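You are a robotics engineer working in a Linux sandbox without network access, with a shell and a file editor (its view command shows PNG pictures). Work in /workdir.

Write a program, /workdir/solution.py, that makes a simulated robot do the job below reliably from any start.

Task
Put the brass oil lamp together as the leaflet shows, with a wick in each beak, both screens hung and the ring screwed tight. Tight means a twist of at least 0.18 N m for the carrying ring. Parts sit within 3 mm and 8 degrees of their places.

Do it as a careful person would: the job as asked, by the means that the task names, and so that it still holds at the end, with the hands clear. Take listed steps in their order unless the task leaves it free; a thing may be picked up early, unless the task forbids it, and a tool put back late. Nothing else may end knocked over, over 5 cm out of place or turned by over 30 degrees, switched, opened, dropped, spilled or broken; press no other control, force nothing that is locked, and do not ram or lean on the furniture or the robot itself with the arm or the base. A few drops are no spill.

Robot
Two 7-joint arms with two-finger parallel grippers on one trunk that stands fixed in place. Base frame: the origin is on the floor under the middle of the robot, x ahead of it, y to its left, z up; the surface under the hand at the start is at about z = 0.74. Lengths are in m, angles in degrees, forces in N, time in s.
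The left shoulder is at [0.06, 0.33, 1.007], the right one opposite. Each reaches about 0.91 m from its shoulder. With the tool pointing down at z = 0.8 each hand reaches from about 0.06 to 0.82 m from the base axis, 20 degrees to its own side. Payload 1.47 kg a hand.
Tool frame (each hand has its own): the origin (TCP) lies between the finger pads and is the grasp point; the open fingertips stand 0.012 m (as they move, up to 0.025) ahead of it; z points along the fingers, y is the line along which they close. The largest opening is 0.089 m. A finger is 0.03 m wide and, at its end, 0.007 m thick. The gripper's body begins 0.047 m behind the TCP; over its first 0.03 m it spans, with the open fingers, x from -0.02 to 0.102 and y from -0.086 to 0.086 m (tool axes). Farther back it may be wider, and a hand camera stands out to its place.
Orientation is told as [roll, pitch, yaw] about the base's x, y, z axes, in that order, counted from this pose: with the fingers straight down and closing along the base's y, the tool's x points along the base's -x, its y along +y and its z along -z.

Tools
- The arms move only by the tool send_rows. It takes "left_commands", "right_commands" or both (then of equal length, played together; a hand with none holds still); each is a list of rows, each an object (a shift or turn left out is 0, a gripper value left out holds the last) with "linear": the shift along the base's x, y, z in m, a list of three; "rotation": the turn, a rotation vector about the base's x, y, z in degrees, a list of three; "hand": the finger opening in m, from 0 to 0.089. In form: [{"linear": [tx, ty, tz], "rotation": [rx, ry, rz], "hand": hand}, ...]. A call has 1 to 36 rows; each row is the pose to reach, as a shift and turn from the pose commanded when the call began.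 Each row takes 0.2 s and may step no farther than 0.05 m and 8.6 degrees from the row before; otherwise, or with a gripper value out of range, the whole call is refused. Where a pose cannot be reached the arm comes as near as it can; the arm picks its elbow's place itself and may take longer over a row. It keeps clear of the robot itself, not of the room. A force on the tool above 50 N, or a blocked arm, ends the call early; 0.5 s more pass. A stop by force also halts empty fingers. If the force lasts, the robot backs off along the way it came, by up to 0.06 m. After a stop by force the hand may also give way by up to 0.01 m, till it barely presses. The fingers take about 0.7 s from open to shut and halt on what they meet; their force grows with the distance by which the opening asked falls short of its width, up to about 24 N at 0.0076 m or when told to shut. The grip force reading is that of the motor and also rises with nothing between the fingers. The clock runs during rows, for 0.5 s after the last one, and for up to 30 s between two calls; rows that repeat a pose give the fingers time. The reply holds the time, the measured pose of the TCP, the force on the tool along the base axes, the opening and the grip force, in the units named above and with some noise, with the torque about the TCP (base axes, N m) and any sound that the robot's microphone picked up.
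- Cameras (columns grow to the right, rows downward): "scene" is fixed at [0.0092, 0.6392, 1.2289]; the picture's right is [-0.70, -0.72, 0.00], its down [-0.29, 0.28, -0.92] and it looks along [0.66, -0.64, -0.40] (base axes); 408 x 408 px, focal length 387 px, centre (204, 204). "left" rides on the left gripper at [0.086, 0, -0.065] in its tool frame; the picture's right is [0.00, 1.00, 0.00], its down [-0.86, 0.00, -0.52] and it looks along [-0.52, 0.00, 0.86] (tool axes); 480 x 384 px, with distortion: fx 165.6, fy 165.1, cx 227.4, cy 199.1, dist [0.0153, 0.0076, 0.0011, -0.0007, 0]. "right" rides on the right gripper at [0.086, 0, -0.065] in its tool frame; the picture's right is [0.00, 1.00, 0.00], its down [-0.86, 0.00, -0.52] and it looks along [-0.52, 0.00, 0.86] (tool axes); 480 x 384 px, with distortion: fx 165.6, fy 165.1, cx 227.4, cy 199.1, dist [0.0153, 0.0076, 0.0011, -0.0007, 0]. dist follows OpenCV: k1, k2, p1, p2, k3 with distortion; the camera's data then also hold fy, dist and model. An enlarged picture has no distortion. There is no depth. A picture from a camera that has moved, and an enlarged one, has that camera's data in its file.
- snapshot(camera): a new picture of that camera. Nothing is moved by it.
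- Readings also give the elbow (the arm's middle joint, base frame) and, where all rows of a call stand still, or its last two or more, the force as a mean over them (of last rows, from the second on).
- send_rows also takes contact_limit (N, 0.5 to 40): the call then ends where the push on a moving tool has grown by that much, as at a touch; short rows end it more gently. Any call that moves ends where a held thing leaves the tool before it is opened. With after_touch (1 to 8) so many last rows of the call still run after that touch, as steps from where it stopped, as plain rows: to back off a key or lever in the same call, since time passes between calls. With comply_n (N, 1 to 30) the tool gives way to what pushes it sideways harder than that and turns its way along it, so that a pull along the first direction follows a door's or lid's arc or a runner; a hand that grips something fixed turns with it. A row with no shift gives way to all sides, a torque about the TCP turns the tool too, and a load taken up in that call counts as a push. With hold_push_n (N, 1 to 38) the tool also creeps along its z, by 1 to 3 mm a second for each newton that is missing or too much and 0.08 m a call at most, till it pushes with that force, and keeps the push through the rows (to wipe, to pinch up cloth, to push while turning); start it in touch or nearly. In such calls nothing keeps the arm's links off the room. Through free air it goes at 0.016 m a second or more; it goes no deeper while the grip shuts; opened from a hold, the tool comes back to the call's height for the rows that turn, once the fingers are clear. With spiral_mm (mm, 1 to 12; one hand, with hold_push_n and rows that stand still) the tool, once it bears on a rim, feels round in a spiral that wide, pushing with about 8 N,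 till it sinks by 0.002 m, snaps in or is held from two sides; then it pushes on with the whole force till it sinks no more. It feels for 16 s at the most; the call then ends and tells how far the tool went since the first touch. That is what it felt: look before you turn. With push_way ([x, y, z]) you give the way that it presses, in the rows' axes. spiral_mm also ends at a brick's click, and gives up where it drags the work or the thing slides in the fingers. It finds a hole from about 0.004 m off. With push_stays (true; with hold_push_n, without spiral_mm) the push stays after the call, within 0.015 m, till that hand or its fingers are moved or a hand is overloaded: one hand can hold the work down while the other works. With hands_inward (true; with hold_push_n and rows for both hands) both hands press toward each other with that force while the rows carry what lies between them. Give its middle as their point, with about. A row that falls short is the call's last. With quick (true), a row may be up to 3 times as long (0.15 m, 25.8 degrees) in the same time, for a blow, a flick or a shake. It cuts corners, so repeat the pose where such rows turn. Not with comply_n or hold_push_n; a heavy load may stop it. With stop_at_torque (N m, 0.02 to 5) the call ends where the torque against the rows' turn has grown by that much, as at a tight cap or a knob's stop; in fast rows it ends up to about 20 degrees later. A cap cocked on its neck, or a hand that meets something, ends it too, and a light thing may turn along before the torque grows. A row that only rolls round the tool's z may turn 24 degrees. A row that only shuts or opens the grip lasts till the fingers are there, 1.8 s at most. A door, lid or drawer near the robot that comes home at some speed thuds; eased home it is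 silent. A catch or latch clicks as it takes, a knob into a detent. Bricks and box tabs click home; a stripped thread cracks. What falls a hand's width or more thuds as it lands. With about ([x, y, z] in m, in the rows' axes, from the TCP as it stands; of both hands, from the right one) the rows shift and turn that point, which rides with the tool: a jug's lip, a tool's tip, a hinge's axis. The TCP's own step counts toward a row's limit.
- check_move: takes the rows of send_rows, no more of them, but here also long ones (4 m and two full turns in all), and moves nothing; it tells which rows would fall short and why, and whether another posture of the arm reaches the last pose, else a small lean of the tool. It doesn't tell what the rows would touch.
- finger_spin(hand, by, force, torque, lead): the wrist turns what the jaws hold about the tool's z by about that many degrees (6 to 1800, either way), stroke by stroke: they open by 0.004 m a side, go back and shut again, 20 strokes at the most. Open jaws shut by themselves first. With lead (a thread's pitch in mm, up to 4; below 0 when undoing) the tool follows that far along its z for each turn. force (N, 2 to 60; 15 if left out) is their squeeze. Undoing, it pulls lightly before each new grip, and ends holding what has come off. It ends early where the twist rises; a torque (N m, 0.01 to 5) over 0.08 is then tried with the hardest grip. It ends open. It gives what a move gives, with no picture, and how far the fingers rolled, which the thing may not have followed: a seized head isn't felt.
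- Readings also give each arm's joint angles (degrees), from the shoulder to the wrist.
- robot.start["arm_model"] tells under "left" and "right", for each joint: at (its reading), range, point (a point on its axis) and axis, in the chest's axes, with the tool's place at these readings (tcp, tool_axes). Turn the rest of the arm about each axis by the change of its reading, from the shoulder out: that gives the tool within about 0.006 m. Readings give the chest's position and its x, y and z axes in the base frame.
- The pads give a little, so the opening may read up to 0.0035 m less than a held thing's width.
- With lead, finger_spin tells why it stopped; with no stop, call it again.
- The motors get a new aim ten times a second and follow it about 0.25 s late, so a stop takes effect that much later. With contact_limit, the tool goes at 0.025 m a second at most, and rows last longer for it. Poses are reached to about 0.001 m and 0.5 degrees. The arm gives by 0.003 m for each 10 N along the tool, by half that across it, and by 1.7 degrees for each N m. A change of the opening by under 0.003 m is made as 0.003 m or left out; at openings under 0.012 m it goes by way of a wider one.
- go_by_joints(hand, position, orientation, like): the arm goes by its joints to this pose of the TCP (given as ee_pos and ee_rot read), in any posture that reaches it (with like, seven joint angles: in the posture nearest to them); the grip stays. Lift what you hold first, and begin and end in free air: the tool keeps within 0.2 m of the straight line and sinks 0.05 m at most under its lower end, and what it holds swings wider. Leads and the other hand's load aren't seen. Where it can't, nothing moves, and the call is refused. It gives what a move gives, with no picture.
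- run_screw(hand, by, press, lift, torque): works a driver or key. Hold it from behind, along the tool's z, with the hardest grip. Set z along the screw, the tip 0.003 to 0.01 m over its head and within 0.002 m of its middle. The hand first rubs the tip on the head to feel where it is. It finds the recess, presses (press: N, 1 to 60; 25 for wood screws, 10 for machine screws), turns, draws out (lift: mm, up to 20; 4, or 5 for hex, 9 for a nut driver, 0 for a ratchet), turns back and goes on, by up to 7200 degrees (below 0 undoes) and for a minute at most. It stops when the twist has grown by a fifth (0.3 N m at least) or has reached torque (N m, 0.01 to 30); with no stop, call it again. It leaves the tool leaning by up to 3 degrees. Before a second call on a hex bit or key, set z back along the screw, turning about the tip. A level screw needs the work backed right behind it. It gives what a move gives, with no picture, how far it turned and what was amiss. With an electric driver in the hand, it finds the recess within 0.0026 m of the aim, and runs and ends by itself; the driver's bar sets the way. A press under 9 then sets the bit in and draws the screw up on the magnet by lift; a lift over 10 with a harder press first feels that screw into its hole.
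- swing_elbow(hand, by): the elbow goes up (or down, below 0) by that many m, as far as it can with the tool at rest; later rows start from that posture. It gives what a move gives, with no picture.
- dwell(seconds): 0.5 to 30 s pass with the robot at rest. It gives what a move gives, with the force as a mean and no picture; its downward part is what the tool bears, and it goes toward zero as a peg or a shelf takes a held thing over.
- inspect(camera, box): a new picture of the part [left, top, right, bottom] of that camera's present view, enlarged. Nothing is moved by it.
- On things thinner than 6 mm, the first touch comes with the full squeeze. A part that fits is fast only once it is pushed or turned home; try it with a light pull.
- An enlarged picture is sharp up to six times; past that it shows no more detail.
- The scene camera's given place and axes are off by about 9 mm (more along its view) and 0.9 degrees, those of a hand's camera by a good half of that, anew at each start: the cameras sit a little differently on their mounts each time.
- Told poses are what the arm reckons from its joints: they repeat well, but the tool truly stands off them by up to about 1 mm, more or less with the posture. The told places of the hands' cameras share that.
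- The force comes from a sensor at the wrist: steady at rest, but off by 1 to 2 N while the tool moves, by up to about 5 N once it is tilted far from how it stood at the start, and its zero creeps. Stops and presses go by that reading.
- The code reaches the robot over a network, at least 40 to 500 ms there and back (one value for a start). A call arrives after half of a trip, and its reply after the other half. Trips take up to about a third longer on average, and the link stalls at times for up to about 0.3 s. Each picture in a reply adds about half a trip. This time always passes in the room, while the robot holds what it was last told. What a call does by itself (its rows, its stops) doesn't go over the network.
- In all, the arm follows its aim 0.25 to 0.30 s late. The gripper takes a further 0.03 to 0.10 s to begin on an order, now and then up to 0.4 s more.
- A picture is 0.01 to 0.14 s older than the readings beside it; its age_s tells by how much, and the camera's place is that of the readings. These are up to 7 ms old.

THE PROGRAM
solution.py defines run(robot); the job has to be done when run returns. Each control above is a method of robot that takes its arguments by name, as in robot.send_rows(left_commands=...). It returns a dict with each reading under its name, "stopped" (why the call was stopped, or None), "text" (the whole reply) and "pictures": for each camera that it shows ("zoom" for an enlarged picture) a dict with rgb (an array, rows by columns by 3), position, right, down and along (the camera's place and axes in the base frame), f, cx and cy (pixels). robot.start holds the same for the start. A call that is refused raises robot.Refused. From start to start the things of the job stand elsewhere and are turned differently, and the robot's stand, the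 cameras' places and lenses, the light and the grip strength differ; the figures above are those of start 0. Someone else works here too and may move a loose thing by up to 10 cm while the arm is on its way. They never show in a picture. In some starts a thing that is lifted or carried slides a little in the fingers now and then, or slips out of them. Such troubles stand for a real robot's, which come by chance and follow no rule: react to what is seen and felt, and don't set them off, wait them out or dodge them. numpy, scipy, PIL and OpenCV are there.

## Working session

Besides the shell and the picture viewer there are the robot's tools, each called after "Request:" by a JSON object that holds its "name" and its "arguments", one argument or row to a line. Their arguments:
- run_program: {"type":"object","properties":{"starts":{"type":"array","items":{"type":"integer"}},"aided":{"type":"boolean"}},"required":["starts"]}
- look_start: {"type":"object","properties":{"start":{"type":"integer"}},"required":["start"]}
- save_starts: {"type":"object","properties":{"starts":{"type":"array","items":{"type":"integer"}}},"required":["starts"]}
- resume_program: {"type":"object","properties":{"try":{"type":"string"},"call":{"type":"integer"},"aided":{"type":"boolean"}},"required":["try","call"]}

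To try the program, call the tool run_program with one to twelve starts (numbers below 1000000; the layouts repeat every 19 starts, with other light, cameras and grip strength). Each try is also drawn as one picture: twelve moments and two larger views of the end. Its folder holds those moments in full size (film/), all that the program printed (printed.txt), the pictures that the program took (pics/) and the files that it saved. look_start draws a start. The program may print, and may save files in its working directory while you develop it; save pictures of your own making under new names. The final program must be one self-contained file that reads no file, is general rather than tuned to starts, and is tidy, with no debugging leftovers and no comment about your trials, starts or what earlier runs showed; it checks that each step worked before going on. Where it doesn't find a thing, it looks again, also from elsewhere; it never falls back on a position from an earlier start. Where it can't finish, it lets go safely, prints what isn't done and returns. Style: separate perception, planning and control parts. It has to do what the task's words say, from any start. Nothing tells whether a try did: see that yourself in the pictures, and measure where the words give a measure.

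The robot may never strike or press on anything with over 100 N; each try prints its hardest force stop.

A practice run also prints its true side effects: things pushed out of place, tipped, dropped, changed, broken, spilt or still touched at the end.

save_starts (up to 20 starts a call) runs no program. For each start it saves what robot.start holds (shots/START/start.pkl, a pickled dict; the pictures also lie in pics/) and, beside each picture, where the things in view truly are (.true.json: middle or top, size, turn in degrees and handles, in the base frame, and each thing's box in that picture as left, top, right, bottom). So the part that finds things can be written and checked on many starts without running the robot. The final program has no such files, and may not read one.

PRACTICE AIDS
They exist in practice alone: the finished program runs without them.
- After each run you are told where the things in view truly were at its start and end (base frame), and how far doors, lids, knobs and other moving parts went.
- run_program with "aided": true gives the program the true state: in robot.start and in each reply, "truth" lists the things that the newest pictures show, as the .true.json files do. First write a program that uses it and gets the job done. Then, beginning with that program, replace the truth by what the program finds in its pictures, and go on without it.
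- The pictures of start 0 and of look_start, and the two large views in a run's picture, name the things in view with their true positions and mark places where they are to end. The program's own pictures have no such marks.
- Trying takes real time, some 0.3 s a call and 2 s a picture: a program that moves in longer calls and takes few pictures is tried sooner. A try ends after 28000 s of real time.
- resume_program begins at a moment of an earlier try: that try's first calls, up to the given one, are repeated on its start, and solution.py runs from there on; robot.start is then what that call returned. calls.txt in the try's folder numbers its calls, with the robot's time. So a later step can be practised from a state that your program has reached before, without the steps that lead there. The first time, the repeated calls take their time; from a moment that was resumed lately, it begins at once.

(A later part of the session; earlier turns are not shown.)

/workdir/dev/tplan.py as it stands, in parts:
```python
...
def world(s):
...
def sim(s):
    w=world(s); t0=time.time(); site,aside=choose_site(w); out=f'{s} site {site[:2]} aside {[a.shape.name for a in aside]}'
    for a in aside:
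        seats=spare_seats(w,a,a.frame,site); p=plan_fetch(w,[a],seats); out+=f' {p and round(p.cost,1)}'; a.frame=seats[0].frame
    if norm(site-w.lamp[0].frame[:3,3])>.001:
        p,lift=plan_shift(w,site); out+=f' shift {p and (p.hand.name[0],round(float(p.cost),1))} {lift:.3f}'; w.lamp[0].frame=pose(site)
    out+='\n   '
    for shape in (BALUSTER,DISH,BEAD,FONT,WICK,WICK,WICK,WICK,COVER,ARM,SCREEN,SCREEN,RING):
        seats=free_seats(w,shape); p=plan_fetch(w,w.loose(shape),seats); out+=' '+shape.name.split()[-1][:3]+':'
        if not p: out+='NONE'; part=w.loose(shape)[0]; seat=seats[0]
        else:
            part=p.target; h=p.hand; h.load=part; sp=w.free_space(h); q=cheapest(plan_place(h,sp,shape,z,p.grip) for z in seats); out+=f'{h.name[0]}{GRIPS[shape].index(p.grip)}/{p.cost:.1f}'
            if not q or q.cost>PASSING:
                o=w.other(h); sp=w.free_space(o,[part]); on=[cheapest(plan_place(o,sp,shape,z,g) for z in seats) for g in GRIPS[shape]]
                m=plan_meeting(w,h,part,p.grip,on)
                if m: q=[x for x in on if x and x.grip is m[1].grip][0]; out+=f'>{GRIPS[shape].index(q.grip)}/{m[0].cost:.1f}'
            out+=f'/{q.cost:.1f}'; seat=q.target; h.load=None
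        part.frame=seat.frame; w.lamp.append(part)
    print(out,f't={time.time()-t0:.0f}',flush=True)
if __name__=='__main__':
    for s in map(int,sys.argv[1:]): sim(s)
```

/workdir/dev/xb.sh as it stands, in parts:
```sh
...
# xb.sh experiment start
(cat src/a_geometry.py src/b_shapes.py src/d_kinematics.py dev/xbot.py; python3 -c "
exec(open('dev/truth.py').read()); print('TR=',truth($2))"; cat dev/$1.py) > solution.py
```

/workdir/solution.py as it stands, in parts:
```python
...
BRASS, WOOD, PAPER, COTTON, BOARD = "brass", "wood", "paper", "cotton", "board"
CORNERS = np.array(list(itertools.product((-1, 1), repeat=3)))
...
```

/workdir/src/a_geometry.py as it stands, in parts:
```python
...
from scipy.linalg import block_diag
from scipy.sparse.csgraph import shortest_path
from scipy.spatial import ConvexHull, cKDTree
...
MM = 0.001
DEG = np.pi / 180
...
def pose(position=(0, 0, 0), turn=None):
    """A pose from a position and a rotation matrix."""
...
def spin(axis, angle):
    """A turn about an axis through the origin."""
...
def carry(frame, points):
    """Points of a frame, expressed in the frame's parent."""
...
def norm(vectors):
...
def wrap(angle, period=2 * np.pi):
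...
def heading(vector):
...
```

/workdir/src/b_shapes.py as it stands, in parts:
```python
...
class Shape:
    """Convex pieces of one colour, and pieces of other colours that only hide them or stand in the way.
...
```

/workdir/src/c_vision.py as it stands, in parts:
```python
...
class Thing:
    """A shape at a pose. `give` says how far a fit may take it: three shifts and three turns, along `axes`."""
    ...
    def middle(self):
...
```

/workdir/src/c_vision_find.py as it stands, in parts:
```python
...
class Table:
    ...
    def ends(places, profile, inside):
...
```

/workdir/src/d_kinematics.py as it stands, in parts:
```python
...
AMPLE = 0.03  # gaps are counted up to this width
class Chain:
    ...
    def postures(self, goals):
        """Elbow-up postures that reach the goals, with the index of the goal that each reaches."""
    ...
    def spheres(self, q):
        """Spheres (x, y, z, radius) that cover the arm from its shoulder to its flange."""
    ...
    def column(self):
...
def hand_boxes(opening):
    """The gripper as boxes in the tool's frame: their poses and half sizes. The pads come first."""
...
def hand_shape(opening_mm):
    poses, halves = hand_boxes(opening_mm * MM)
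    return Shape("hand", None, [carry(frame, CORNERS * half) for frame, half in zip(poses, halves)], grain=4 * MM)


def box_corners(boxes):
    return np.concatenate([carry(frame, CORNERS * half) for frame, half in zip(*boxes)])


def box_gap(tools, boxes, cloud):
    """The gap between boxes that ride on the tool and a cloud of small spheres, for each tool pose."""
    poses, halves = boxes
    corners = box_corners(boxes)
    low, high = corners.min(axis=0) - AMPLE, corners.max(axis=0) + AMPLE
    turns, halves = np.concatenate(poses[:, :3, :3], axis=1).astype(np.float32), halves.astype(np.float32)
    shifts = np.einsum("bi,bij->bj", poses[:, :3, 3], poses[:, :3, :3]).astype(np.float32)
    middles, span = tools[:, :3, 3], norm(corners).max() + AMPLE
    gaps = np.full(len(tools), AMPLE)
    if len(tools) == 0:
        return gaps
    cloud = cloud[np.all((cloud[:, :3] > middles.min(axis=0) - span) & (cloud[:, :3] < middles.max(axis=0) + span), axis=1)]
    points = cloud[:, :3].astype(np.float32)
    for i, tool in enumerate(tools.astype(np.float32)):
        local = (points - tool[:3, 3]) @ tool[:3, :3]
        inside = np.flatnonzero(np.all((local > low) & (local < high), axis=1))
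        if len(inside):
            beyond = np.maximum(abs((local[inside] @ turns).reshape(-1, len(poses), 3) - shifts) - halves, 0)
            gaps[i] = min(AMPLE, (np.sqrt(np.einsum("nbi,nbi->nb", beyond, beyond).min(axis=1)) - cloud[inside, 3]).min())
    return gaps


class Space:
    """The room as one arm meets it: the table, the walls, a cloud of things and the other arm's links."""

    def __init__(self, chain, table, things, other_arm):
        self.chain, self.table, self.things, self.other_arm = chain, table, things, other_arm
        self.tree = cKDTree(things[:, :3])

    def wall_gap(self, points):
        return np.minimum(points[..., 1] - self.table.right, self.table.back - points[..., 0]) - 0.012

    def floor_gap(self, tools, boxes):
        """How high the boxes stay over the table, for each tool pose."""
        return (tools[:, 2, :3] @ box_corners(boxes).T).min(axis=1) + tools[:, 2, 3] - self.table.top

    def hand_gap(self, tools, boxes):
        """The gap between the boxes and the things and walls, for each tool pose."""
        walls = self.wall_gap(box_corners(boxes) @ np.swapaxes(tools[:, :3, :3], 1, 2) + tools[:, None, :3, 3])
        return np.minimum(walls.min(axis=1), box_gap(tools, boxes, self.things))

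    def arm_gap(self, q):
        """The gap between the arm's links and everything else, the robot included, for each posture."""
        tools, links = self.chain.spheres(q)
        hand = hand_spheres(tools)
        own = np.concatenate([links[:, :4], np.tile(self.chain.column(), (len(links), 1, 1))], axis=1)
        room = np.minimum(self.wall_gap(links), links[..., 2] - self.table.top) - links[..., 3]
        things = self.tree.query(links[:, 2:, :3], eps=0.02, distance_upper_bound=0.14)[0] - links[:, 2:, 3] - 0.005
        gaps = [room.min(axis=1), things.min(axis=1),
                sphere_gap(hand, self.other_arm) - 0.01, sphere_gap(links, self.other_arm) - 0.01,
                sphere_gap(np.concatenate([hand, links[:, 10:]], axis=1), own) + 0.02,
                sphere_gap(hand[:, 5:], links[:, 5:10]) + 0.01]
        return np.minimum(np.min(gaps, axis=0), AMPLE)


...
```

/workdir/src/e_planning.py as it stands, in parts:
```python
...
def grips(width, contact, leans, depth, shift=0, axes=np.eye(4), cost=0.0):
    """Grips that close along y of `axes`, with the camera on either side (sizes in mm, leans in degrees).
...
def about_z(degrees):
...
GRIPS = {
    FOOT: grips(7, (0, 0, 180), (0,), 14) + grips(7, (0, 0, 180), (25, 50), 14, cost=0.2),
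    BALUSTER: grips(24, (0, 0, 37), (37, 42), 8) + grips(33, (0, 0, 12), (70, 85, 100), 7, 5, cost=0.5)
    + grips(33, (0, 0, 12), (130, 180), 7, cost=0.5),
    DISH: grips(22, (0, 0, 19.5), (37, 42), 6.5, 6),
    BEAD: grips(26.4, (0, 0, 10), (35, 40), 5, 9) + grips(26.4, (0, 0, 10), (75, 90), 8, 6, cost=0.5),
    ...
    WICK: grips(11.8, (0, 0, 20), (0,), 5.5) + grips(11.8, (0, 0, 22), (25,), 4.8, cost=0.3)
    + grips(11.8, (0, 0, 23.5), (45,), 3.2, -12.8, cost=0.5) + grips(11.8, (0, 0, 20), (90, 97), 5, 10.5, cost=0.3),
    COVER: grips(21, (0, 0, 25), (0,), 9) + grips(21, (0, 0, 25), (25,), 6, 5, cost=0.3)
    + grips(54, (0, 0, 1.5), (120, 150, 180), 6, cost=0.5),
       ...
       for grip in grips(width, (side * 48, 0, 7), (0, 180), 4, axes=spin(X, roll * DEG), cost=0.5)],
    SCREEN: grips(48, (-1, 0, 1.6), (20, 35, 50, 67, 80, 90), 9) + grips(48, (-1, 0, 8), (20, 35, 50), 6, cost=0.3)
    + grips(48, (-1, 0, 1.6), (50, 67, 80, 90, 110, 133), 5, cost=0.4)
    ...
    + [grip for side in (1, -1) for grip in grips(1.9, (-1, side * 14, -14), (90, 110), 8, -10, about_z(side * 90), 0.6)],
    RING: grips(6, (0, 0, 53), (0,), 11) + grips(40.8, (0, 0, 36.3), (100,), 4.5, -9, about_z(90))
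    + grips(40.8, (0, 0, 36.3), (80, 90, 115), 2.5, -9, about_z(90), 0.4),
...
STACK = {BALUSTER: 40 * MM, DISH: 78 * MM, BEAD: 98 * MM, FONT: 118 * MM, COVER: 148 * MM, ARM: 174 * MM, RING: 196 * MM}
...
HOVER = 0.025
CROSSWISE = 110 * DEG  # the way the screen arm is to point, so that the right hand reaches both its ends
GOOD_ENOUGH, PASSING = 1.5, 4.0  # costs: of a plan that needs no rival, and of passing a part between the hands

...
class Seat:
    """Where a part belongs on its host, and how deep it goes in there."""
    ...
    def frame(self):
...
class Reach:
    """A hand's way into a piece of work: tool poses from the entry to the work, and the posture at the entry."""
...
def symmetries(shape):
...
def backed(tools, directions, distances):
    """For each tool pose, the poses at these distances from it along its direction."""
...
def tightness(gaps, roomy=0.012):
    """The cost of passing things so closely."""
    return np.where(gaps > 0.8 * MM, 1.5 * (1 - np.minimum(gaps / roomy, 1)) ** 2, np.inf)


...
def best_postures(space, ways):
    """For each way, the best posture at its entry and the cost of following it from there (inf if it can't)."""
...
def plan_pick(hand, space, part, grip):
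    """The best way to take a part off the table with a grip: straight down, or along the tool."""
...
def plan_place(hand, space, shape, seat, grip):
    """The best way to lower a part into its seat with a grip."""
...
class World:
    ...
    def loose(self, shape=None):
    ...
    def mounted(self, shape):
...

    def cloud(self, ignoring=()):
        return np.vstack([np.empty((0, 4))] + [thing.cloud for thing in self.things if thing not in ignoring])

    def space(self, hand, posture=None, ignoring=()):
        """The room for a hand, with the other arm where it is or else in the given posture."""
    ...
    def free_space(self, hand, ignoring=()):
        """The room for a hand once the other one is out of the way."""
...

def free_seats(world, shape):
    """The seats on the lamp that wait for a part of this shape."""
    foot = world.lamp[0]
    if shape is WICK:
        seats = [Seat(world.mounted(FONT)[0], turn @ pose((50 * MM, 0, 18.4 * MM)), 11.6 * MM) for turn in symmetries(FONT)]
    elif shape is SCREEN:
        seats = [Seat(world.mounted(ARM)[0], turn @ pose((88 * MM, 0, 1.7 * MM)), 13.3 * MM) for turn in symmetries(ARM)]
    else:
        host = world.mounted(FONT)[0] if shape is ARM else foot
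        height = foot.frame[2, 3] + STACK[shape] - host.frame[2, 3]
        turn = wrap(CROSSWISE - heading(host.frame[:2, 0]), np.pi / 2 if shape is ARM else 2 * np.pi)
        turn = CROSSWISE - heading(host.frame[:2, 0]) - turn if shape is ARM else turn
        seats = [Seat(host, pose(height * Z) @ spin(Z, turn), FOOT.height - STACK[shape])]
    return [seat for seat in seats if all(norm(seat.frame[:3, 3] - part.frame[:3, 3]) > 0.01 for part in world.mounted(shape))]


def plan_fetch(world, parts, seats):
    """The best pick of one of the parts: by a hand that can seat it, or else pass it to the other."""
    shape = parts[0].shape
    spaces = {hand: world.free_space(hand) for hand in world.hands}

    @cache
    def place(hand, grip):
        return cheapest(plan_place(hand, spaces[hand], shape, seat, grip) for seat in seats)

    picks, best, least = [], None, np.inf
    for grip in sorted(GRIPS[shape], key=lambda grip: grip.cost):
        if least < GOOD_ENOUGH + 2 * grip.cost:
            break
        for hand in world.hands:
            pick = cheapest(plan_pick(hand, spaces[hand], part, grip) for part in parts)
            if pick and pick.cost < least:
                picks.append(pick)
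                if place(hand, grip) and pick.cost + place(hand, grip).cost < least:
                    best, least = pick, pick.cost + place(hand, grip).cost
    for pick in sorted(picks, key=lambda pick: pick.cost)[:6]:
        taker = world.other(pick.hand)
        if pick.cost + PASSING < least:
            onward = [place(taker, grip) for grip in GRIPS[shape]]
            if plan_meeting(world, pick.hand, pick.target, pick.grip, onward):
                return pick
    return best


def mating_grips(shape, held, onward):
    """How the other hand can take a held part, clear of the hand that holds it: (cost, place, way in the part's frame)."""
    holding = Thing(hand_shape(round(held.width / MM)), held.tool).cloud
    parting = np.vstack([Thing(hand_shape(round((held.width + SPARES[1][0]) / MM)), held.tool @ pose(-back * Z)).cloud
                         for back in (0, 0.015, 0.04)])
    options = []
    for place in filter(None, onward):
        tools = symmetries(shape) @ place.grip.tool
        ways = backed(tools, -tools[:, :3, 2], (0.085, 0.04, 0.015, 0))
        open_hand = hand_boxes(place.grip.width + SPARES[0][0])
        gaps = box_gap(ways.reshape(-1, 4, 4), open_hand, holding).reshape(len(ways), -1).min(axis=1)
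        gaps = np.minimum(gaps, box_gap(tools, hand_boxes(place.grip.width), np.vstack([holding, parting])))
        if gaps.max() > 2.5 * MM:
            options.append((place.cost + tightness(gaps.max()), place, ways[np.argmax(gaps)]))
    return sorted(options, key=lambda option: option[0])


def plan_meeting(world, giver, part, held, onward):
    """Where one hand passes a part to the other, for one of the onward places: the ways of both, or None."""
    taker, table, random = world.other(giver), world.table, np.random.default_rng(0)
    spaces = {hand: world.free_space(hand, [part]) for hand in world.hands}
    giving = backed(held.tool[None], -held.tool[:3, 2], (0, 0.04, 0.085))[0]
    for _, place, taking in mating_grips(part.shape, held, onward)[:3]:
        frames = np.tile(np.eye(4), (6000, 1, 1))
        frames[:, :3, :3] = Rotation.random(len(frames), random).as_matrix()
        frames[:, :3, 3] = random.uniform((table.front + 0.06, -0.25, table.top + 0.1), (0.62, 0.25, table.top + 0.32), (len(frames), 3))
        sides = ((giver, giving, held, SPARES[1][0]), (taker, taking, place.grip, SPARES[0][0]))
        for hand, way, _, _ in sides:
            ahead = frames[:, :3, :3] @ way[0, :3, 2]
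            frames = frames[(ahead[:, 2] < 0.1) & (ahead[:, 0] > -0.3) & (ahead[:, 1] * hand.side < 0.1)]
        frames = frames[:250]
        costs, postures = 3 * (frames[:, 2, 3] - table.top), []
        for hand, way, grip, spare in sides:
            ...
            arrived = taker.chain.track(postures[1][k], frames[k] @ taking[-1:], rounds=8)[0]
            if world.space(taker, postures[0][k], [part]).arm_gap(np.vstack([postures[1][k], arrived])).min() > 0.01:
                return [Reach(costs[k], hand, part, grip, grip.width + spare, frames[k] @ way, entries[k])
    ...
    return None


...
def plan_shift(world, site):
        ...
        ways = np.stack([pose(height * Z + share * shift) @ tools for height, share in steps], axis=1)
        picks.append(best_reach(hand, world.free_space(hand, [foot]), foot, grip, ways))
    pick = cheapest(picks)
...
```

```bash
cd /workdir && cat > dev/t4.py <<'E'
exec(open('/workdir/dev/tplan.py').read().replace("__main__","x"))
def why(s,shape,P):
    w=world(s); part=min(w.loose(shape),key=lambda t:norm(t.middle[:2]-P)); print('==',s,shape.name,part.middle,part.frame[2,:3],np.degrees([heading(part.frame[:,k]) for k in range(3)]).round())
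    w.things=[t for t in w.things if t is part or t.shape.colour!=BRASS or t.shape is RING]
    for gi,g in enumerate(GRIPS[shape]):
        tools=part.frame@symmetries(shape)@g.tool; tools=tools[tools[:,2,2]<-.3]
        if not len(tools): continue
        sp=w.free_space(w.hands[1]); fl=sp.floor_gap(tools,hand_boxes(g.width)); k=np.argmax(fl)
        if fl[k]<-.004: continue
        gp=[sp.hand_gap(tools[k:k+1],hand_boxes(g.width+a))[0]*1000 for a in(.016,.008)]
        ik=[round(float(best_postures(w.free_space(h),backed(tools[fl>fl[k]-.001],Z,(.085,.04,0)))[1].min()),1) for h in w.hands]
        print(gi,f'tilt {np.degrees(np.arccos(-tools[k,2,2])):.0f} fl {fl[k]*1000:.1f} gap {gp[0]:.1f} {gp[1]:.1f}',ik,end=' | ')
    print()
for a in((0,WICK,(.45,-.45)),(4,WICK,(.55,-.2)),(2,SCREEN,(.7,-.38)),(13,SCREEN,(.7,-.46)),(15,SCREEN,(.6,-.12)),(17,SCREEN,(.72,-.41)),(17,SCREEN,(.63,-.49)),(4,SCREEN,(.65,-.17)),(6,SCREEN,(.42,-.28)),(9,SCREEN,(.65,-.25)),(18,SCREEN,(.58,-.31)),(18,SCREEN,(.61,-.59)),(14,COVER,(.86,.11))): why(*a)
E
python3 dev/t4.py
```

```text
== 0 wick holder [ 0.44 -0.47  0.75] [ 0.99 -0.   -0.16] [-97. 173. -97.]
5 tilt 54 fl 1.7 gap 7.1 3.1 [inf, inf] | 6 tilt 9 fl -2.6 gap 6.4 3.1 [inf, 0.1] | 7 tilt 9 fl -2.6 gap 6.4 3.1 [inf, 0.1] | 8 tilt 2 fl 0.6 gap 6.4 3.0 [inf, 0.1] | 9 tilt 2 fl 0.6 gap 6.4 3.0 [inf, 0.1] | 
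== 4 wick holder [ 0.54 -0.21  0.75] [ 0.99 -0.   -0.15] [-144.  126. -144.]
5 tilt 54 fl 1.6 gap 7.1 3.1 [inf, inf] | 6 tilt 9 fl -2.2 gap 6.4 3.1 [1.5, 0.3] | 7 tilt 9 fl -2.2 gap 6.4 3.1 [1.5, 0.2] | 8 tilt 2 fl 0.9 gap 6.4 3.0 [inf, 0.2] | 9 tilt 2 fl 0.9 gap 6.4 3.0 [inf, 0.0] | 
== 2 screen [ 0.7  -0.38  0.75] [ 0.92 -0.04  0.39] [ 174. -101.  -12.]
1 tilt 47 fl -3.7 gap -2.5 -2.5 [inf, inf] | 2 tilt 32 fl -2.0 gap -2.5 -2.5 [inf, inf] | 3 tilt 32 fl -2.0 gap -2.5 -2.5 [inf, inf] | 4 tilt 17 fl 0.8 gap -2.5 -2.5 [inf, inf] | 5 tilt 17 fl 0.8 gap 7.3 3.3 [inf, inf] | 6 tilt 2 fl 5.1 gap 3.4 3.3 [inf, 0.0] | 7 tilt 2 fl 5.1 gap 7.3 3.3 [inf, 0.5] | 8 tilt 13 fl 1.8 gap 7.3 3.3 [inf, 0.0] | 9 tilt 13 fl 1.8 gap 7.3 3.3 [inf, 0.3] | 10 tilt 23 fl -0.4 gap 7.3 3.3 [inf, 0.5] | 11 tilt 23 fl -0.4 gap 7.3 3.3 [inf, 0.6] | 12 tilt 47 fl 0.0 gap -2.5 -2.5 [inf, inf] | 13 tilt 47 fl 0.8 gap -2.5 -2.5 [inf, inf] | 14 tilt 32 fl 3.0 gap -2.5 -2.5 [inf, inf] | 15 tilt 32 fl 3.0 gap -2.5 -2.5 [inf, inf] | 16 tilt 17 fl 6.2 gap -2.5 -2.5 [inf, inf] | 17 tilt 17 fl 6.2 gap 7.3 3.3 [inf, inf] | 18 tilt 17 fl 4.7 gap -2.5 -2.5 [inf, inf] | 19 tilt 17 fl 4.7 gap 7.3 3.3 [inf, inf] | 20 tilt 2 fl 9.1 gap 5.2 3.3 [inf, 0.0] | 21 tilt 2 fl 9.1 gap 7.3 3.3 [inf, 0.6] | 22 tilt 13 fl 5.7 gap 7.3 3.3 [inf, 0.0] | 23 tilt 13 fl 5.7 gap 7.3 3.3 [inf, 0.3] | 24 tilt 23 fl 3.3 gap 7.3 3.3 [inf, 0.5] | 25 tilt 23 fl 3.3 gap 7.3 3.3 [inf, 0.6] | 26 tilt 43 fl -0.4 gap 7.3 3.3 [inf, inf] | 27 tilt 43 fl -0.4 gap 7.3 3.3 [inf, inf] | 28 tilt 66 fl -2.5 gap 2.6 3.3 [inf, inf] | 
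== 13 screen [ 0.7  -0.45  0.76] [ 0.73  0.01 -0.68] [ -61. -151.  -62.]
7 tilt 66 fl 4.1 gap -2.5 -2.5 [inf, inf] | 9 tilt 53 fl 4.2 gap 7.3 3.3 [inf, inf] | 10 tilt 43 fl 4.9 gap 7.3 3.3 [inf, inf] | 11 tilt 43 fl 4.9 gap 7.3 3.3 [inf, inf] | 21 tilt 66 fl 5.7 gap -2.5 -2.5 [inf, inf] | 23 tilt 53 fl 6.6 gap 7.3 3.3 [inf, inf] | 24 tilt 43 fl 7.8 gap 7.3 3.3 [inf, inf] | 25 tilt 43 fl 7.8 gap 7.3 3.3 [inf, inf] | 26 tilt 23 fl 11.5 gap 7.3 3.3 [inf, inf] | 27 tilt 23 fl 11.5 gap 7.3 3.3 [inf, inf] | 28 tilt 1 fl 17.4 gap 7.3 3.3 [inf, 0.0] | 29 tilt 1 fl 17.4 gap 7.3 3.3 [inf, 0.1] | 
== 15 screen [ 0.59 -0.12  0.76] [ 0.72  0.01 -0.69] [  7. -83.   6.]
7 tilt 67 fl 4.6 gap 7.3 3.3 [inf, inf] | 9 tilt 54 fl 4.6 gap 7.3 3.3 [inf, inf] | 10 tilt 44 fl 5.3 gap 7.3 3.3 [inf, inf] | 11 tilt 44 fl 5.3 gap 7.3 3.3 [inf, inf] | 21 tilt 67 fl 6.2 gap 7.3 3.3 [inf, inf] | 23 tilt 54 fl 7.0 gap 7.3 3.3 [inf, inf] | 24 tilt 44 fl 8.2 gap 7.3 3.3 [inf, inf] | 25 tilt 44 fl 8.2 gap 7.3 3.3 [inf, inf] | 26 tilt 24 fl 11.8 gap 7.3 3.3 [inf, 0.1] | 27 tilt 24 fl 11.8 gap 7.3 3.3 [inf, 0.4] | 28 tilt 1 fl 17.6 gap 7.3 3.3 [0.4, 0.0] | 29 tilt 1 fl 17.6 gap 7.3 3.3 [0.5, 0.2] | 
== 17 screen [ 0.72 -0.42  0.76] [ 0.72  0.   -0.69] [ 70. -20.  70.]
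7 tilt 67 fl 4.8 gap 7.3 3.3 [inf, inf] | 9 tilt 54 fl 4.8 gap 7.3 3.3 [inf, inf] | 10 tilt 44 fl 5.5 gap 7.3 3.3 [inf, inf] | 11 tilt 44 fl 5.5 gap 7.3 3.3 [inf, inf] | 21 tilt 67 fl 6.4 gap 7.3 3.3 [inf, inf] | 23 tilt 54 fl 7.2 gap 7.3 3.3 [inf, inf] | 24 tilt 44 fl 8.4 gap 7.3 3.3 [inf, inf] | 25 tilt 44 fl 8.4 gap 7.3 3.3 [inf, inf] | 26 tilt 24 fl 12.0 gap 7.3 3.3 [inf, 0.5] | 27 tilt 24 fl 12.0 gap 7.3 3.3 [inf, 0.5] | 28 tilt 1 fl 17.8 gap 7.3 3.3 [inf, 0.0] | 29 tilt 1 fl 17.8 gap 7.3 3.3 [inf, 0.1] | 
== 17 screen [ 0.63 -0.49  0.75] [0.93 0.01 0.36] [  30.  121. -149.]
1 tilt 49 fl -2.9 gap 7.3 3.3 [inf, 0.3] | 2 tilt 34 fl -1.3 gap 7.3 3.3 [inf, 0.2] | 3 tilt 34 fl -1.3 gap 7.3 3.3 [inf, 0.2] | 4 tilt 19 fl 1.4 gap 7.3 3.3 [inf, 0.2] | 5 tilt 19 fl 1.4 gap 7.3 3.3 [inf, 0.1] | 6 tilt 2 fl 5.6 gap 7.3 3.3 [inf, 0.1] | 7 tilt 2 fl 5.6 gap 7.3 3.3 [inf, 0.0] | 8 tilt 11 fl 3.1 gap 7.3 3.3 [inf, 0.1] | 9 tilt 11 fl 3.1 gap 7.3 3.3 [inf, 0.0] | 10 tilt 21 fl 0.8 gap 7.3 3.3 [inf, 0.1] | 11 tilt 21 fl 0.8 gap 7.3 3.3 [inf, 0.1] | 12 tilt 49 fl -2.9 gap 7.3 3.3 [inf, 0.3] | 13 tilt 49 fl 1.4 gap 7.3 3.3 [inf, 0.3] | 14 tilt 34 fl 3.5 gap 7.3 3.3 [inf, 0.2] | 15 tilt 34 fl 3.5 gap 7.3 3.3 [inf, 0.2] | 16 tilt 19 fl 6.6 gap 7.3 3.3 [inf, 0.2] | 17 tilt 19 fl 6.6 gap 7.3 3.3 [inf, 0.1] | 18 tilt 19 fl 5.2 gap 7.3 3.3 [inf, 0.2] | 19 tilt 19 fl 5.2 gap 7.3 3.3 [inf, 0.1] | 20 tilt 2 fl 9.6 gap 7.3 3.3 [inf, 0.1] | 21 tilt 2 fl 9.6 gap 7.3 3.3 [inf, 0.0] | 22 tilt 11 fl 7.0 gap 7.3 3.3 [inf, 0.1] | 23 tilt 11 fl 7.0 gap 7.3 3.3 [inf, 0.0] | 24 tilt 21 fl 4.6 gap 7.3 3.3 [inf, 0.1] | 25 tilt 21 fl 4.6 gap 7.3 3.3 [inf, 0.1] | 26 tilt 41 fl 0.7 gap 7.3 3.3 [inf, inf] | 27 tilt 41 fl 0.7 gap 7.3 3.3 [inf, inf] | 28 tilt 64 fl -1.5 gap 1.8 3.3 [inf, inf] | 
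== 4 screen [ 0.65 -0.18  0.76] [ 0.36 -0.93  0.01] [  97.   99. -173.]
40 tilt 21 fl 25.1 gap 6.5 3.3 [inf, 0.5] | 41 tilt 21 fl 25.1 gap 6.5 3.3 [inf, 0.1] | 42 tilt 29 fl 17.3 gap 5.2 3.3 [inf, inf] | 43 tilt 29 fl 17.3 gap -2.5 -2.5 [inf, inf] | 
== 6 screen [ 0.42 -0.28  0.75] [0.84 0.47 0.28] [ -44.  101. -160.]

== 9 screen [ 0.65 -0.25  0.76] [-0.94  0.23  0.26] [ 172. -137.  129.]
30 tilt 20 fl 11.6 gap 3.4 3.3 [inf, 0.1] | 31 tilt 20 fl 11.6 gap 3.4 3.3 [inf, 0.1] | 32 tilt 38 fl 11.0 gap -2.5 -2.5 [inf, inf] | 33 tilt 38 fl 11.0 gap 2.2 2.1 [inf, inf] | 34 tilt 14 fl 18.3 gap 2.2 2.1 [inf, 0.1] | 35 tilt 14 fl 18.3 gap 2.2 2.1 [inf, 0.1] | 
== 18 screen [ 0.58 -0.31  0.75] [ 0.87 -0.35  0.35] [ 139. -172.  -90.]
6 tilt 21 fl -3.3 gap 7.2 3.3 [inf, 1.1] | 7 tilt 21 fl -3.3 gap 7.2 3.3 [inf, 1.1] | 16 tilt 27 fl -2.3 gap 7.3 3.3 [inf, 0.2] | 17 tilt 27 fl -2.3 gap 7.3 3.3 [inf, 0.4] | 18 tilt 27 fl -3.7 gap 7.3 3.3 [inf, 0.2] | 19 tilt 27 fl -3.7 gap 7.3 3.3 [inf, 0.4] | 20 tilt 21 fl 0.4 gap 7.3 3.3 [inf, 1.1] | 21 tilt 21 fl 0.4 gap 7.3 3.3 [inf, 1.1] | 22 tilt 24 fl -2.4 gap 6.3 3.3 [inf, 0.4] | 23 tilt 24 fl -2.4 gap 6.3 3.3 [inf, 0.4] | 
== 18 screen [ 0.6  -0.59  0.75] [0.92 0.   0.4 ] [ -6.  84. 174.]
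0 tilt 47 fl -3.2 gap -0.6 -0.6 [inf, 1.3] | 1 tilt 47 fl -2.8 gap 7.3 3.3 [inf, 1.5] | 2 tilt 32 fl -1.0 gap 3.0 3.0 [inf, 0.5] | 3 tilt 32 fl -1.0 gap 7.3 3.3 [inf, 0.5] | 4 tilt 17 fl 1.8 gap 7.3 3.3 [inf, 0.2] | 5 tilt 17 fl 1.8 gap 7.3 3.3 [inf, 0.2] | 6 tilt 0 fl 6.0 gap 7.3 3.3 [inf, 0.2] | 7 tilt 0 fl 6.0 gap 7.3 3.3 [inf, 0.0] | 8 tilt 13 fl 2.6 gap 7.3 3.3 [inf, 0.2] | 9 tilt 13 fl 2.6 gap 7.3 3.3 [inf, 0.0] | 10 tilt 23 fl 0.5 gap 7.3 3.3 [inf, 1.0] | 11 tilt 23 fl 0.5 gap 7.3 3.3 [inf, 0.9] | 12 tilt 47 fl 1.3 gap -0.6 -0.6 [inf, 1.2] | 13 tilt 47 fl 1.8 gap 7.3 3.3 [inf, 1.3] | 14 tilt 32 fl 4.1 gap 7.3 3.3 [inf, 0.5] | 15 tilt 32 fl 4.1 gap 7.3 3.3 [inf, 0.5] | 16 tilt 17 fl 7.2 gap 7.3 3.3 [inf, 0.2] | 17 tilt 17 fl 7.2 gap 7.3 3.3 [inf, 0.2] | 18 tilt 17 fl 5.7 gap 7.3 3.3 [inf, 0.2] | 19 tilt 17 fl 5.7 gap 7.3 3.3 [inf, 0.2] | 20 tilt 0 fl 10.0 gap 7.3 3.3 [inf, 0.2] | 21 tilt 0 fl 10.0 gap 7.3 3.3 [inf, 0.0] | 22 tilt 13 fl 6.5 gap 7.3 3.3 [inf, 0.2] | 23 tilt 13 fl 6.5 gap 7.3 3.3 [inf, 0.0] | 24 tilt 23 fl 4.1 gap 7.3 3.3 [inf, 1.2] | 25 tilt 23 fl 4.1 gap 7.3 3.3 [inf, 1.1] | 26 tilt 43 fl 0.4 gap 7.3 3.3 [inf, inf] | 27 tilt 43 fl 0.4 gap 7.3 3.3 [inf, inf] | 28 tilt 66 fl -1.6 gap 7.3 3.3 [inf, inf] | 
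== 14 cover [0.86 0.11 0.75] [-0. -0.  1.] [ 5. 95. 35.]
0 tilt 0 fl 16.0 gap 6.3 3.3 [inf, inf] | 1 tilt 0 fl 16.0 gap 6.3 3.3 [inf, inf] | 2 tilt 25 fl 14.9 gap 6.2 3.3 [inf, inf] | 3 tilt 25 fl 14.9 gap 6.2 3.3 [inf, inf] | 
```

```bash
cd /workdir && python3 - <<'E'
p='src/d_kinematics.py'; s=open(p).read()
a=s.index('class Space:'); b=s.index('    def wall_gap(')
s=s[:a]+'''class Space:
    """The room as one arm meets it: the table, the walls, the other arm's links and two clouds of things.

    `work` is what the hand is meant to come close to; gaps to it count threefold.
    """

    def __init__(self, chain, table, other_arm, things, work):
        self.chain, self.table, self.other_arm, self.things, self.work = chain, table, other_arm, things, work
        self.tree = cKDTree(np.vstack([things, work])[::11, :3])

'''+s[b:]
s=s.replace("return np.minimum(walls.min(axis=1), box_gap(tools, boxes, self.things))","return np.min([walls.min(axis=1), box_gap(tools, boxes, self.things), 3 * box_gap(tools, boxes, self.work)], axis=0)")
s=s.replace("eps=0.02, distance_upper_bound=0.14)[0] - links[:, 2:, 3] - 0.005","eps=0.03, distance_upper_bound=0.14)[0] - links[:, 2:, 3] - 0.008")
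s=s.replace("    if len(tools) == 0:\n        return gaps\n","    if len(tools) == 0 or len(cloud) == 0:\n        return gaps\n")
s=s.replace("""    points = cloud[:, :3].astype(np.float32)
    for i, tool in enumerate(tools.astype(np.float32)):
        local = (points - tool[:3, 3]) @ tool[:3, :3]
        inside = np.flatnonzero(np.all((local > low) & (local < high), axis=1))
        if len(inside):
            beyond = np.maximum(abs((local[inside] @ turns).reshape(-1, len(poses), 3) - shifts) - halves, 0)
            gaps[i] = min(AMPLE, (np.sqrt(np.einsum("nbi,nbi->nb", beyond, beyond).min(axis=1)) - cloud[inside, 3]).min())
""","""    points = cloud[:, :3].T.astype(np.float32)
    for i, tool in enumerate(tools.astype(np.float32)):
        local = tool[:3, :3].T @ (points - tool[:3, 3:])
        inside = np.flatnonzero(np.all((local > low) & (local < high), axis=0))
        if len(inside):
            beyond = np.maximum(abs((turns @ local[:, inside]).reshape(len(poses), 3, -1) - shifts) - halves, 0)
            gaps[i] = min(AMPLE, (np.sqrt((beyond ** 2).sum(axis=1).min(axis=0)) - cloud[inside, 3]).min())
""")
s=s.replace("""    low, high = corners.min(axis=0) - AMPLE, corners.max(axis=0) + AMPLE
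    turns, halves = np.concatenate(poses[:, :3, :3], axis=1).astype(np.float32), halves.astype(np.float32)
    shifts = np.einsum("bi,bij->bj", poses[:, :3, 3], poses[:, :3, :3]).astype(np.float32)
""","""    low, high = np.float32([corners.min(axis=0) - AMPLE, corners.max(axis=0) + AMPLE])[..., None]
    turns = np.float32(np.concatenate(poses[:, :3, :3], axis=1).T)
    shifts, halves = np.float32([np.einsum("bi,bij->bj", poses[:, :3, 3], poses[:, :3, :3]), halves])[..., None]
""")
s=s.replace("return np.concatenate([carry(frame, CORNERS * half) for frame, half in zip(*boxes)])","poses, halves = boxes\n    return ((CORNERS * halves[:, None]) @ np.swapaxes(poses[:, :3, :3], 1, 2) + poses[:, None, :3, 3]).reshape(-1, 3)")
s=s.replace("""    poses, halves = hand_boxes(opening_mm * MM)
    return Shape("hand", None, [carry(frame, CORNERS * half) for frame, half in zip(poses, halves)], grain=4 * MM)""","""    return Shape("hand", None, box_corners(hand_boxes(opening_mm * MM)).reshape(-1, 8, 3), grain=4 * MM)""")
open(p,'w').write(s)

p='src/e_planning.py'; s=open(p).read()
s=s.replace("DISH: grips(22, (0, 0, 19.5), (37, 42), 6.5, 6)","DISH: grips(22, (0, 0, 19.5), (37, 42), 6, 7)")
s=s.replace("grips(11.8, (0, 0, 20), (90, 97), 5, 10.5, cost=0.3)","grips(11.8, (0, 0, 20), (98,), 4.5, 10.5, cost=0.3)")
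s=s.replace("grips(21, (0, 0, 25), (25,), 6, 5, cost=0.3)","grips(21, (0, 0, 25), (25, 45), 5.5, 7, cost=0.3)")
a=s.index("    SCREEN: grips(48"); b=s.index("    RING: grips(")
s=s[:a]+'''    SCREEN: grips(48, (-1, 0, 1.6), (20, 35, 50, 67, 80, 90), 8) + grips(48, (-1, 0, 8), (20, 35, 50), 6, cost=0.3)
    + grips(48, (-1, 0, 1.6), (50, 67, 80, 90), 5, cost=0.4)
    + [grip for roll in (33, -33) for grip in grips(53.5, (-1, 0, 1.3), (50, 67, 85, 100), 6, 0, spin(X, roll * DEG), 0.7)]
    + grips(8.6, (-14, 0, 8), (-90,), 8, cost=0.3) + grips(8.6, (-14, 0, 8), (-110, -70), 4, cost=0.5)
    + [grip for way in (-90, -60, -30, 0, 30, 60, 90)
       for grip in grips(1.9, (-1, 10 * np.sin(way * DEG), -23), (180 - way,), 6, axes=about_z(90), cost=0.7)],
'''+s[b:]
a=s.index("    def cloud(self, ignoring"); b=s.index("def free_seats(")
s=s[:a]+'''    def space(self, hand, posture=None, work=(), ignoring=()):
        """The room for a hand, with the other arm where it is or else in the given posture."""
        other = self.other(hand)
        tools, links = other.chain.spheres(other.q if posture is None else posture)
        things = [thing for thing in self.things if thing not in (hand.load, *work, *ignoring)]
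        things.append(Thing(hand_shape(round(other.opening / MM)), tools[0]))
        return Space(hand.chain, self.table, np.vstack([links[0], other.chain.column()]), cloud_of(things), cloud_of(work))

    def free_space(self, hand, work=(), ignoring=()):
        """The room for a hand once the other one is out of the way."""
        return self.space(hand, self.other(hand).home, work, ignoring)


def cloud_of(things):
    return np.vstack([np.empty((0, 4))] + [thing.cloud for thing in things])


'''+s[b:]
a=s.index("        host = world.mounted(FONT)[0] if"); b=s.index("    return [seat for seat in seats if all(")
s=s[:a]+'''        host = world.mounted(FONT)[0] if shape is ARM else foot
        # The screen arm is to lie square to the right hand's reach, so that this hand gets at both its ends.
        turn = heading(foot.frame[:3, 3] - world.hands[1].chain.shoulder) + np.pi / 2 - heading(host.frame[:2, 0])
        turn -= wrap(turn, np.pi / 2) * (shape is ARM)
        height = foot.frame[2, 3] + STACK[shape] - host.frame[2, 3]
        seats = [Seat(host, pose(height * Z) @ spin(Z, turn), FOOT.height - STACK[shape])]
'''+s[b:]
s=s.replace("CROSSWISE = 110 * DEG  # the way the screen arm is to point, so that the right hand reaches both its ends\n","")
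a=s.index("def plan_fetch("); b=s.index("def mating_grips(")
s=s[:a]+'''def plan_fetch(world, parts, seats):
    """Shares the seats out among the parts. Returns the easiest pick and its seat, or None.

    The hand that picks a part can seat it, or else pass it to the other hand.
    """
    shape = parts[0].shape

    @cache
    def room(hand, part):
        return world.free_space(hand, [part]) if part else world.free_space(hand, world.lamp, parts)

    @cache
    def pick(hand, part, grip):
        return plan_pick(hand, room(hand, part), part, grip)

    @cache
    def place(hand, seat, grip):
        return plan_place(hand, room(hand, None), shape, seat, grip)

    def route(part, seat):
        picks, best, least = [], None, NO_WAY
        for grip in sorted(GRIPS[shape], key=lambda grip: grip.cost):
            if least < GOOD_ENOUGH + 2 * grip.cost:
                break
            for option in filter(None, (pick(hand, part, grip) for hand in world.hands)):
                picks.append(option)
                onward = option.cost < least and place(option.hand, seat, grip)
                if onward and option.cost + onward.cost < least:
                    best, least = option, option.cost + onward.cost
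        for option in sorted(picks, key=lambda option: option.cost)[:8]:
            if option.cost + PASSING < least:
                onward = [place(world.other(option.hand), seat, grip) for grip in GRIPS[shape]]
                if plan_meeting(world, option.hand, part, option.grip, onward):
                    return option.cost + PASSING, option
        return least, best

    routes = [[route(part, seat) for seat in seats] for part in parts]
    costs = np.array([[cost for cost, _ in row] for row in routes])
    i, j = min(zip(*linear_sum_assignment(costs)), key=lambda pair: costs[pair])
    return (routes[i][j][1], seats[j]) if costs[i, j] < NO_WAY else None


'''+s[b:]
s=s.replace("GOOD_ENOUGH, PASSING = 1.5, 4.0  # costs: of a plan that needs no rival, and of passing a part between the hands","GOOD_ENOUGH, PASSING, NO_WAY = 1.2, 4.0, 100.0  # costs: of a plan that needs no rival, of a handover, of no plan")
s=s.replace("spaces = {hand: world.free_space(hand, [part]) for hand in world.hands}","spaces = {hand: world.free_space(hand, ignoring=[part]) for hand in world.hands}")
s=s.replace("world.space(taker, postures[0][k], [part])","world.space(taker, postures[0][k], ignoring=[part])").replace("world.free_space(hand, [foot]), foot","world.free_space(hand, ignoring=[foot]), foot")
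s=s.replace("gaps > 0.8 * MM","gaps > 1.5 * MM")
open(p,'w').write(s)
p='src/a_geometry.py'; s=open(p).read()
s=s.replace("from scipy.sparse.csgraph","from scipy.optimize import linear_sum_assignment\nfrom scipy.sparse.csgraph")
open(p,'w').write(s)
p='dev/tplan.py'; s=open(p).read()
s=s.replace("out+=f' {p and round(p.cost,1)}'","out+=f' {p and round(p[0].cost,1)}'").replace("part=p.target; h=p.hand; h.load=part; sp=w.free_space(h);","p,seat=p; seats=[seat]; part=p.target; h=p.hand; h.load=part; sp=w.free_space(h,w.lamp);").replace("sp=w.free_space(o,[part])","sp=w.free_space(o,w.lamp,[part])")
open(p,'w').write(s)
E
export OMP_NUM_THREADS=1 OPENBLAS_NUM_THREADS=1; (python3 dev/tplan.py 0 1 2 3 4 5 6 7 8 9 > /tmp/a.txt 2>&1 &  python3 dev/tplan.py 10 11 12 13 14 15 16 17 18 > /tmp/b.txt 2>&1; wait); cat /tmp/a.txt /tmp/b.txt | grep -v site | sed -E 's/ [a-z]{3}:[lr][0-9]+\/0\.[0-9]\/0\.[0-9]//g' | cat -n
```

```text
     1	    rin:r2/0.1>0/0.7/0.0 t=9
     2	    hol:l7/1.5/0.5 rin:r3/0.0>1/0.6/0.0 t=13
     3	    rin:r3/0.6>0/0.8/0.0 t=11
     4	    rin:r3/0.0>0/0.6/0.0 t=12
     5	    hol:NONE scr:r48/1.1>12/0.8/0.3 rin:r3/0.0>0/0.7/0.0 t=16
     6	    rin:l5/0.4>0/0.8/0.0 t=16
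     7	    scr:NONE rin:l3/0.6>0/0.8/0.0 t=9
     8	    hol:r0/1.0/0.0 rin:r3/0.0>0/0.7/0.0 t=9
     9	    rin:r2/0.0>0/0.7/0.0 t=10
    10	    scr:NONE rin:r2/0.0>0/0.7/0.0 t=12
    11	    scr:r20/1.3/0.6 rin:r2/0.0>0/0.7/0.0 t=13
    12	    scr:l42/0.6>25/1.0/0.6 scr:NONE rin:r3/0.0>0/0.6/0.0 t=18
    13	    scr:r47/0.8>41/1.4/2.6 rin:r2/0.0>0/0.7/0.0 t=17
    14	    scr:r55/1.2>0/1.0/1.0 rin:r2/0.0>0/0.7/0.0 t=15
    15	    hol:l0/1.5/0.0 scr:r21/1.4/0.6 scr:r46/0.9>41/1.4/1.4 rin:r2/0.0>0/0.7/0.0 t=17
    16	    scr:r53/1.5>12/0.8/0.3 rin:r3/0.0>0/0.7/0.0 t=14
    17	    scr:NONE rin:r3/0.0>0/0.6/0.0 t=12
    18	    hol:r5/1.7/0.6 scr:r54/1.1>0/1.3/0.0 rin:r2/0.0>0/0.7/0.0 t=15
    19	    scr:NONE rin:r2/0.0>0/0.6/0.0 t=11
```

```bash
cd /workdir && cat > dev/t4.py <<'E'
exec(open('/workdir/dev/tplan.py').read().replace("__main__","x"))
def why(s,shape,P):
    w=world(s); part=min(w.loose(shape),key=lambda t:norm(t.middle[:2]-P)); print('==',s,shape.name,part.middle,part.frame[2,:3],np.degrees([heading(part.frame[:,k]) for k in range(3)]).round())
    w.things=[t for t in w.things if t is part or t.shape.colour!=BRASS or t.shape in(RING,SCREEN)]
    for gi,g in enumerate(GRIPS[shape]):
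        tools=part.frame@symmetries(shape)@g.tool; tools=tools[tools[:,2,2]<-.3]
        if not len(tools): continue
        sp=w.free_space(w.hands[1],[part]); fl=sp.floor_gap(tools,hand_boxes(g.width)); k=np.argmax(fl)
        if fl[k]<-.002: continue
        gp=[box_gap(tools[k:k+1],hand_boxes(g.width+.008),c)[0]*1000 for c in(sp.things,sp.work)]
        ik=[(lambda p:p and round(float(p.cost),1))(plan_pick(h,w.free_space(h,[part]),part,g)) for h in w.hands]
        print(gi,f'tilt {np.degrees(np.arccos(-tools[k,2,2])):.0f} fl {fl[k]*1000:.1f} gap {gp[0]:.1f} {gp[1]:.1f}',ik,end=' | ')
    print()
for a in((4,WICK,(.55,-.2)),(6,SCREEN,(.42,-.28)),(9,SCREEN,(.65,-.25)),(16,SCREEN,(.72,-.27)),(18,SCREEN,(.58,-.31))): why(*a)
G=GRIPS[SCREEN]
for a in (42,43,44,45,46,47):
    on=[Reach(0,None,None,g,0,None,None) for g in G]
    print(a,[(G.index(p.grip),round(float(c),1)) for c,p,_ in mating_grips(SCREEN,G[a],on)])
E
python3 dev/t4.py
```

```text
== 4 wick holder [ 0.54 -0.21  0.75] [ 0.99 -0.   -0.15] [-144.  126. -144.]
5 tilt 54 fl 1.6 gap -0.6 3.1 [None, None] | 6 tilt 1 fl 1.9 gap -0.6 3.0 [None, None] | 7 tilt 1 fl 1.9 gap -0.6 3.0 [None, None] | 
== 6 screen [ 0.42 -0.28  0.75] [0.84 0.47 0.28] [ -44.  101. -160.]
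34 tilt 17 fl -1.1 gap -1.0 2.8 [None, None] | 35 tilt 17 fl -1.1 gap -1.0 2.8 [None, None] | 36 tilt 16 fl -0.5 gap -1.0 2.4 [None, None] | 37 tilt 16 fl -0.5 gap -1.0 2.4 [None, None] | 
== 9 screen [ 0.65 -0.25  0.76] [-0.94  0.23  0.26] [ 172. -137.  129.]
42 tilt 20 fl 11.6 gap 6.9 3.3 [None, 1.1] | 43 tilt 20 fl 11.6 gap 6.9 3.3 [None, 1.1] | 44 tilt 38 fl 11.0 gap -2.5 2.1 [None, None] | 45 tilt 38 fl 11.0 gap 6.0 2.1 [None, None] | 46 tilt 14 fl 18.3 gap 3.6 2.1 [None, 1.3] | 47 tilt 14 fl 18.3 gap 3.6 2.1 [None, 1.3] | 
== 16 screen [ 0.72 -0.27  0.76] [-0.95  0.19  0.24] [ 178. -128.  139.]
42 tilt 18 fl 11.0 gap 7.9 3.3 [None, None] | 43 tilt 18 fl 11.0 gap 7.9 3.3 [None, None] | 44 tilt 35 fl 10.4 gap 0.9 2.1 [None, None] | 45 tilt 35 fl 10.4 gap 9.3 2.1 [None, None] | 46 tilt 12 fl 16.9 gap 9.8 2.1 [None, 0.9] | 47 tilt 12 fl 16.9 gap 9.8 2.1 [None, 0.9] | 
== 18 screen [ 0.58 -0.31  0.75] [ 0.87 -0.35  0.35] [ 139. -172.  -90.]
20 tilt 21 fl 0.4 gap 11.2 3.3 [None, None] | 21 tilt 21 fl 0.4 gap 11.2 3.3 [None, None] | 26 tilt 12 fl 3.9 gap -0.8 2.8 [None, None] | 27 tilt 12 fl 3.9 gap -0.8 2.8 [None, None] | 28 tilt 9 fl 5.0 gap -0.8 2.4 [None, None] | 29 tilt 9 fl 5.0 gap -0.8 2.4 [None, None] | 30 tilt 25 fl 0.7 gap -0.8 2.4 [None, None] | 31 tilt 25 fl 0.7 gap -0.8 2.4 [None, None] | 
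42 [(54, 0.2), (55, 0.2), (24, 0.5), (25, 0.5)]
43 [(54, 0.2), (55, 0.2), (24, 0.5), (25, 0.5)]
44 [(32, 0.2), (33, 0.2), (40, 0.2), (41, 0.2), (38, 0.3), (39, 0.3), (30, 0.3), (31, 0.3), (22, 0.4), (23, 0.4), (24, 0.4), (25, 0.4), (20, 0.5), (21, 0.5), (8, 0.8), (9, 0.8), (10, 0.9), (11, 0.9)]
45 [(32, 0.2), (33, 0.2), (40, 0.2), (41, 0.2), (38, 0.3), (39, 0.3), (30, 0.3), (31, 0.3), (22, 0.4), (23, 0.4), (24, 0.4), (25, 0.4), (20, 0.5), (21, 0.5), (54, 0.5), (55, 0.5), (8, 0.8), (9, 0.8), (10, 0.9), (11, 0.9)]
46 [(54, 0.3), (55, 0.3), (24, 0.4), (25, 0.4), (22, 0.8), (23, 0.8), (10, 0.9), (11, 0.9), (40, 0.9), (41, 0.9)]
47 [(54, 0.3), (55, 0.3), (24, 0.4), (25, 0.4), (22, 0.8), (23, 0.8), (10, 0.9), (11, 0.9), (38, 0.9), (39, 0.9), (40, 0.9), (41, 0.9)]
```

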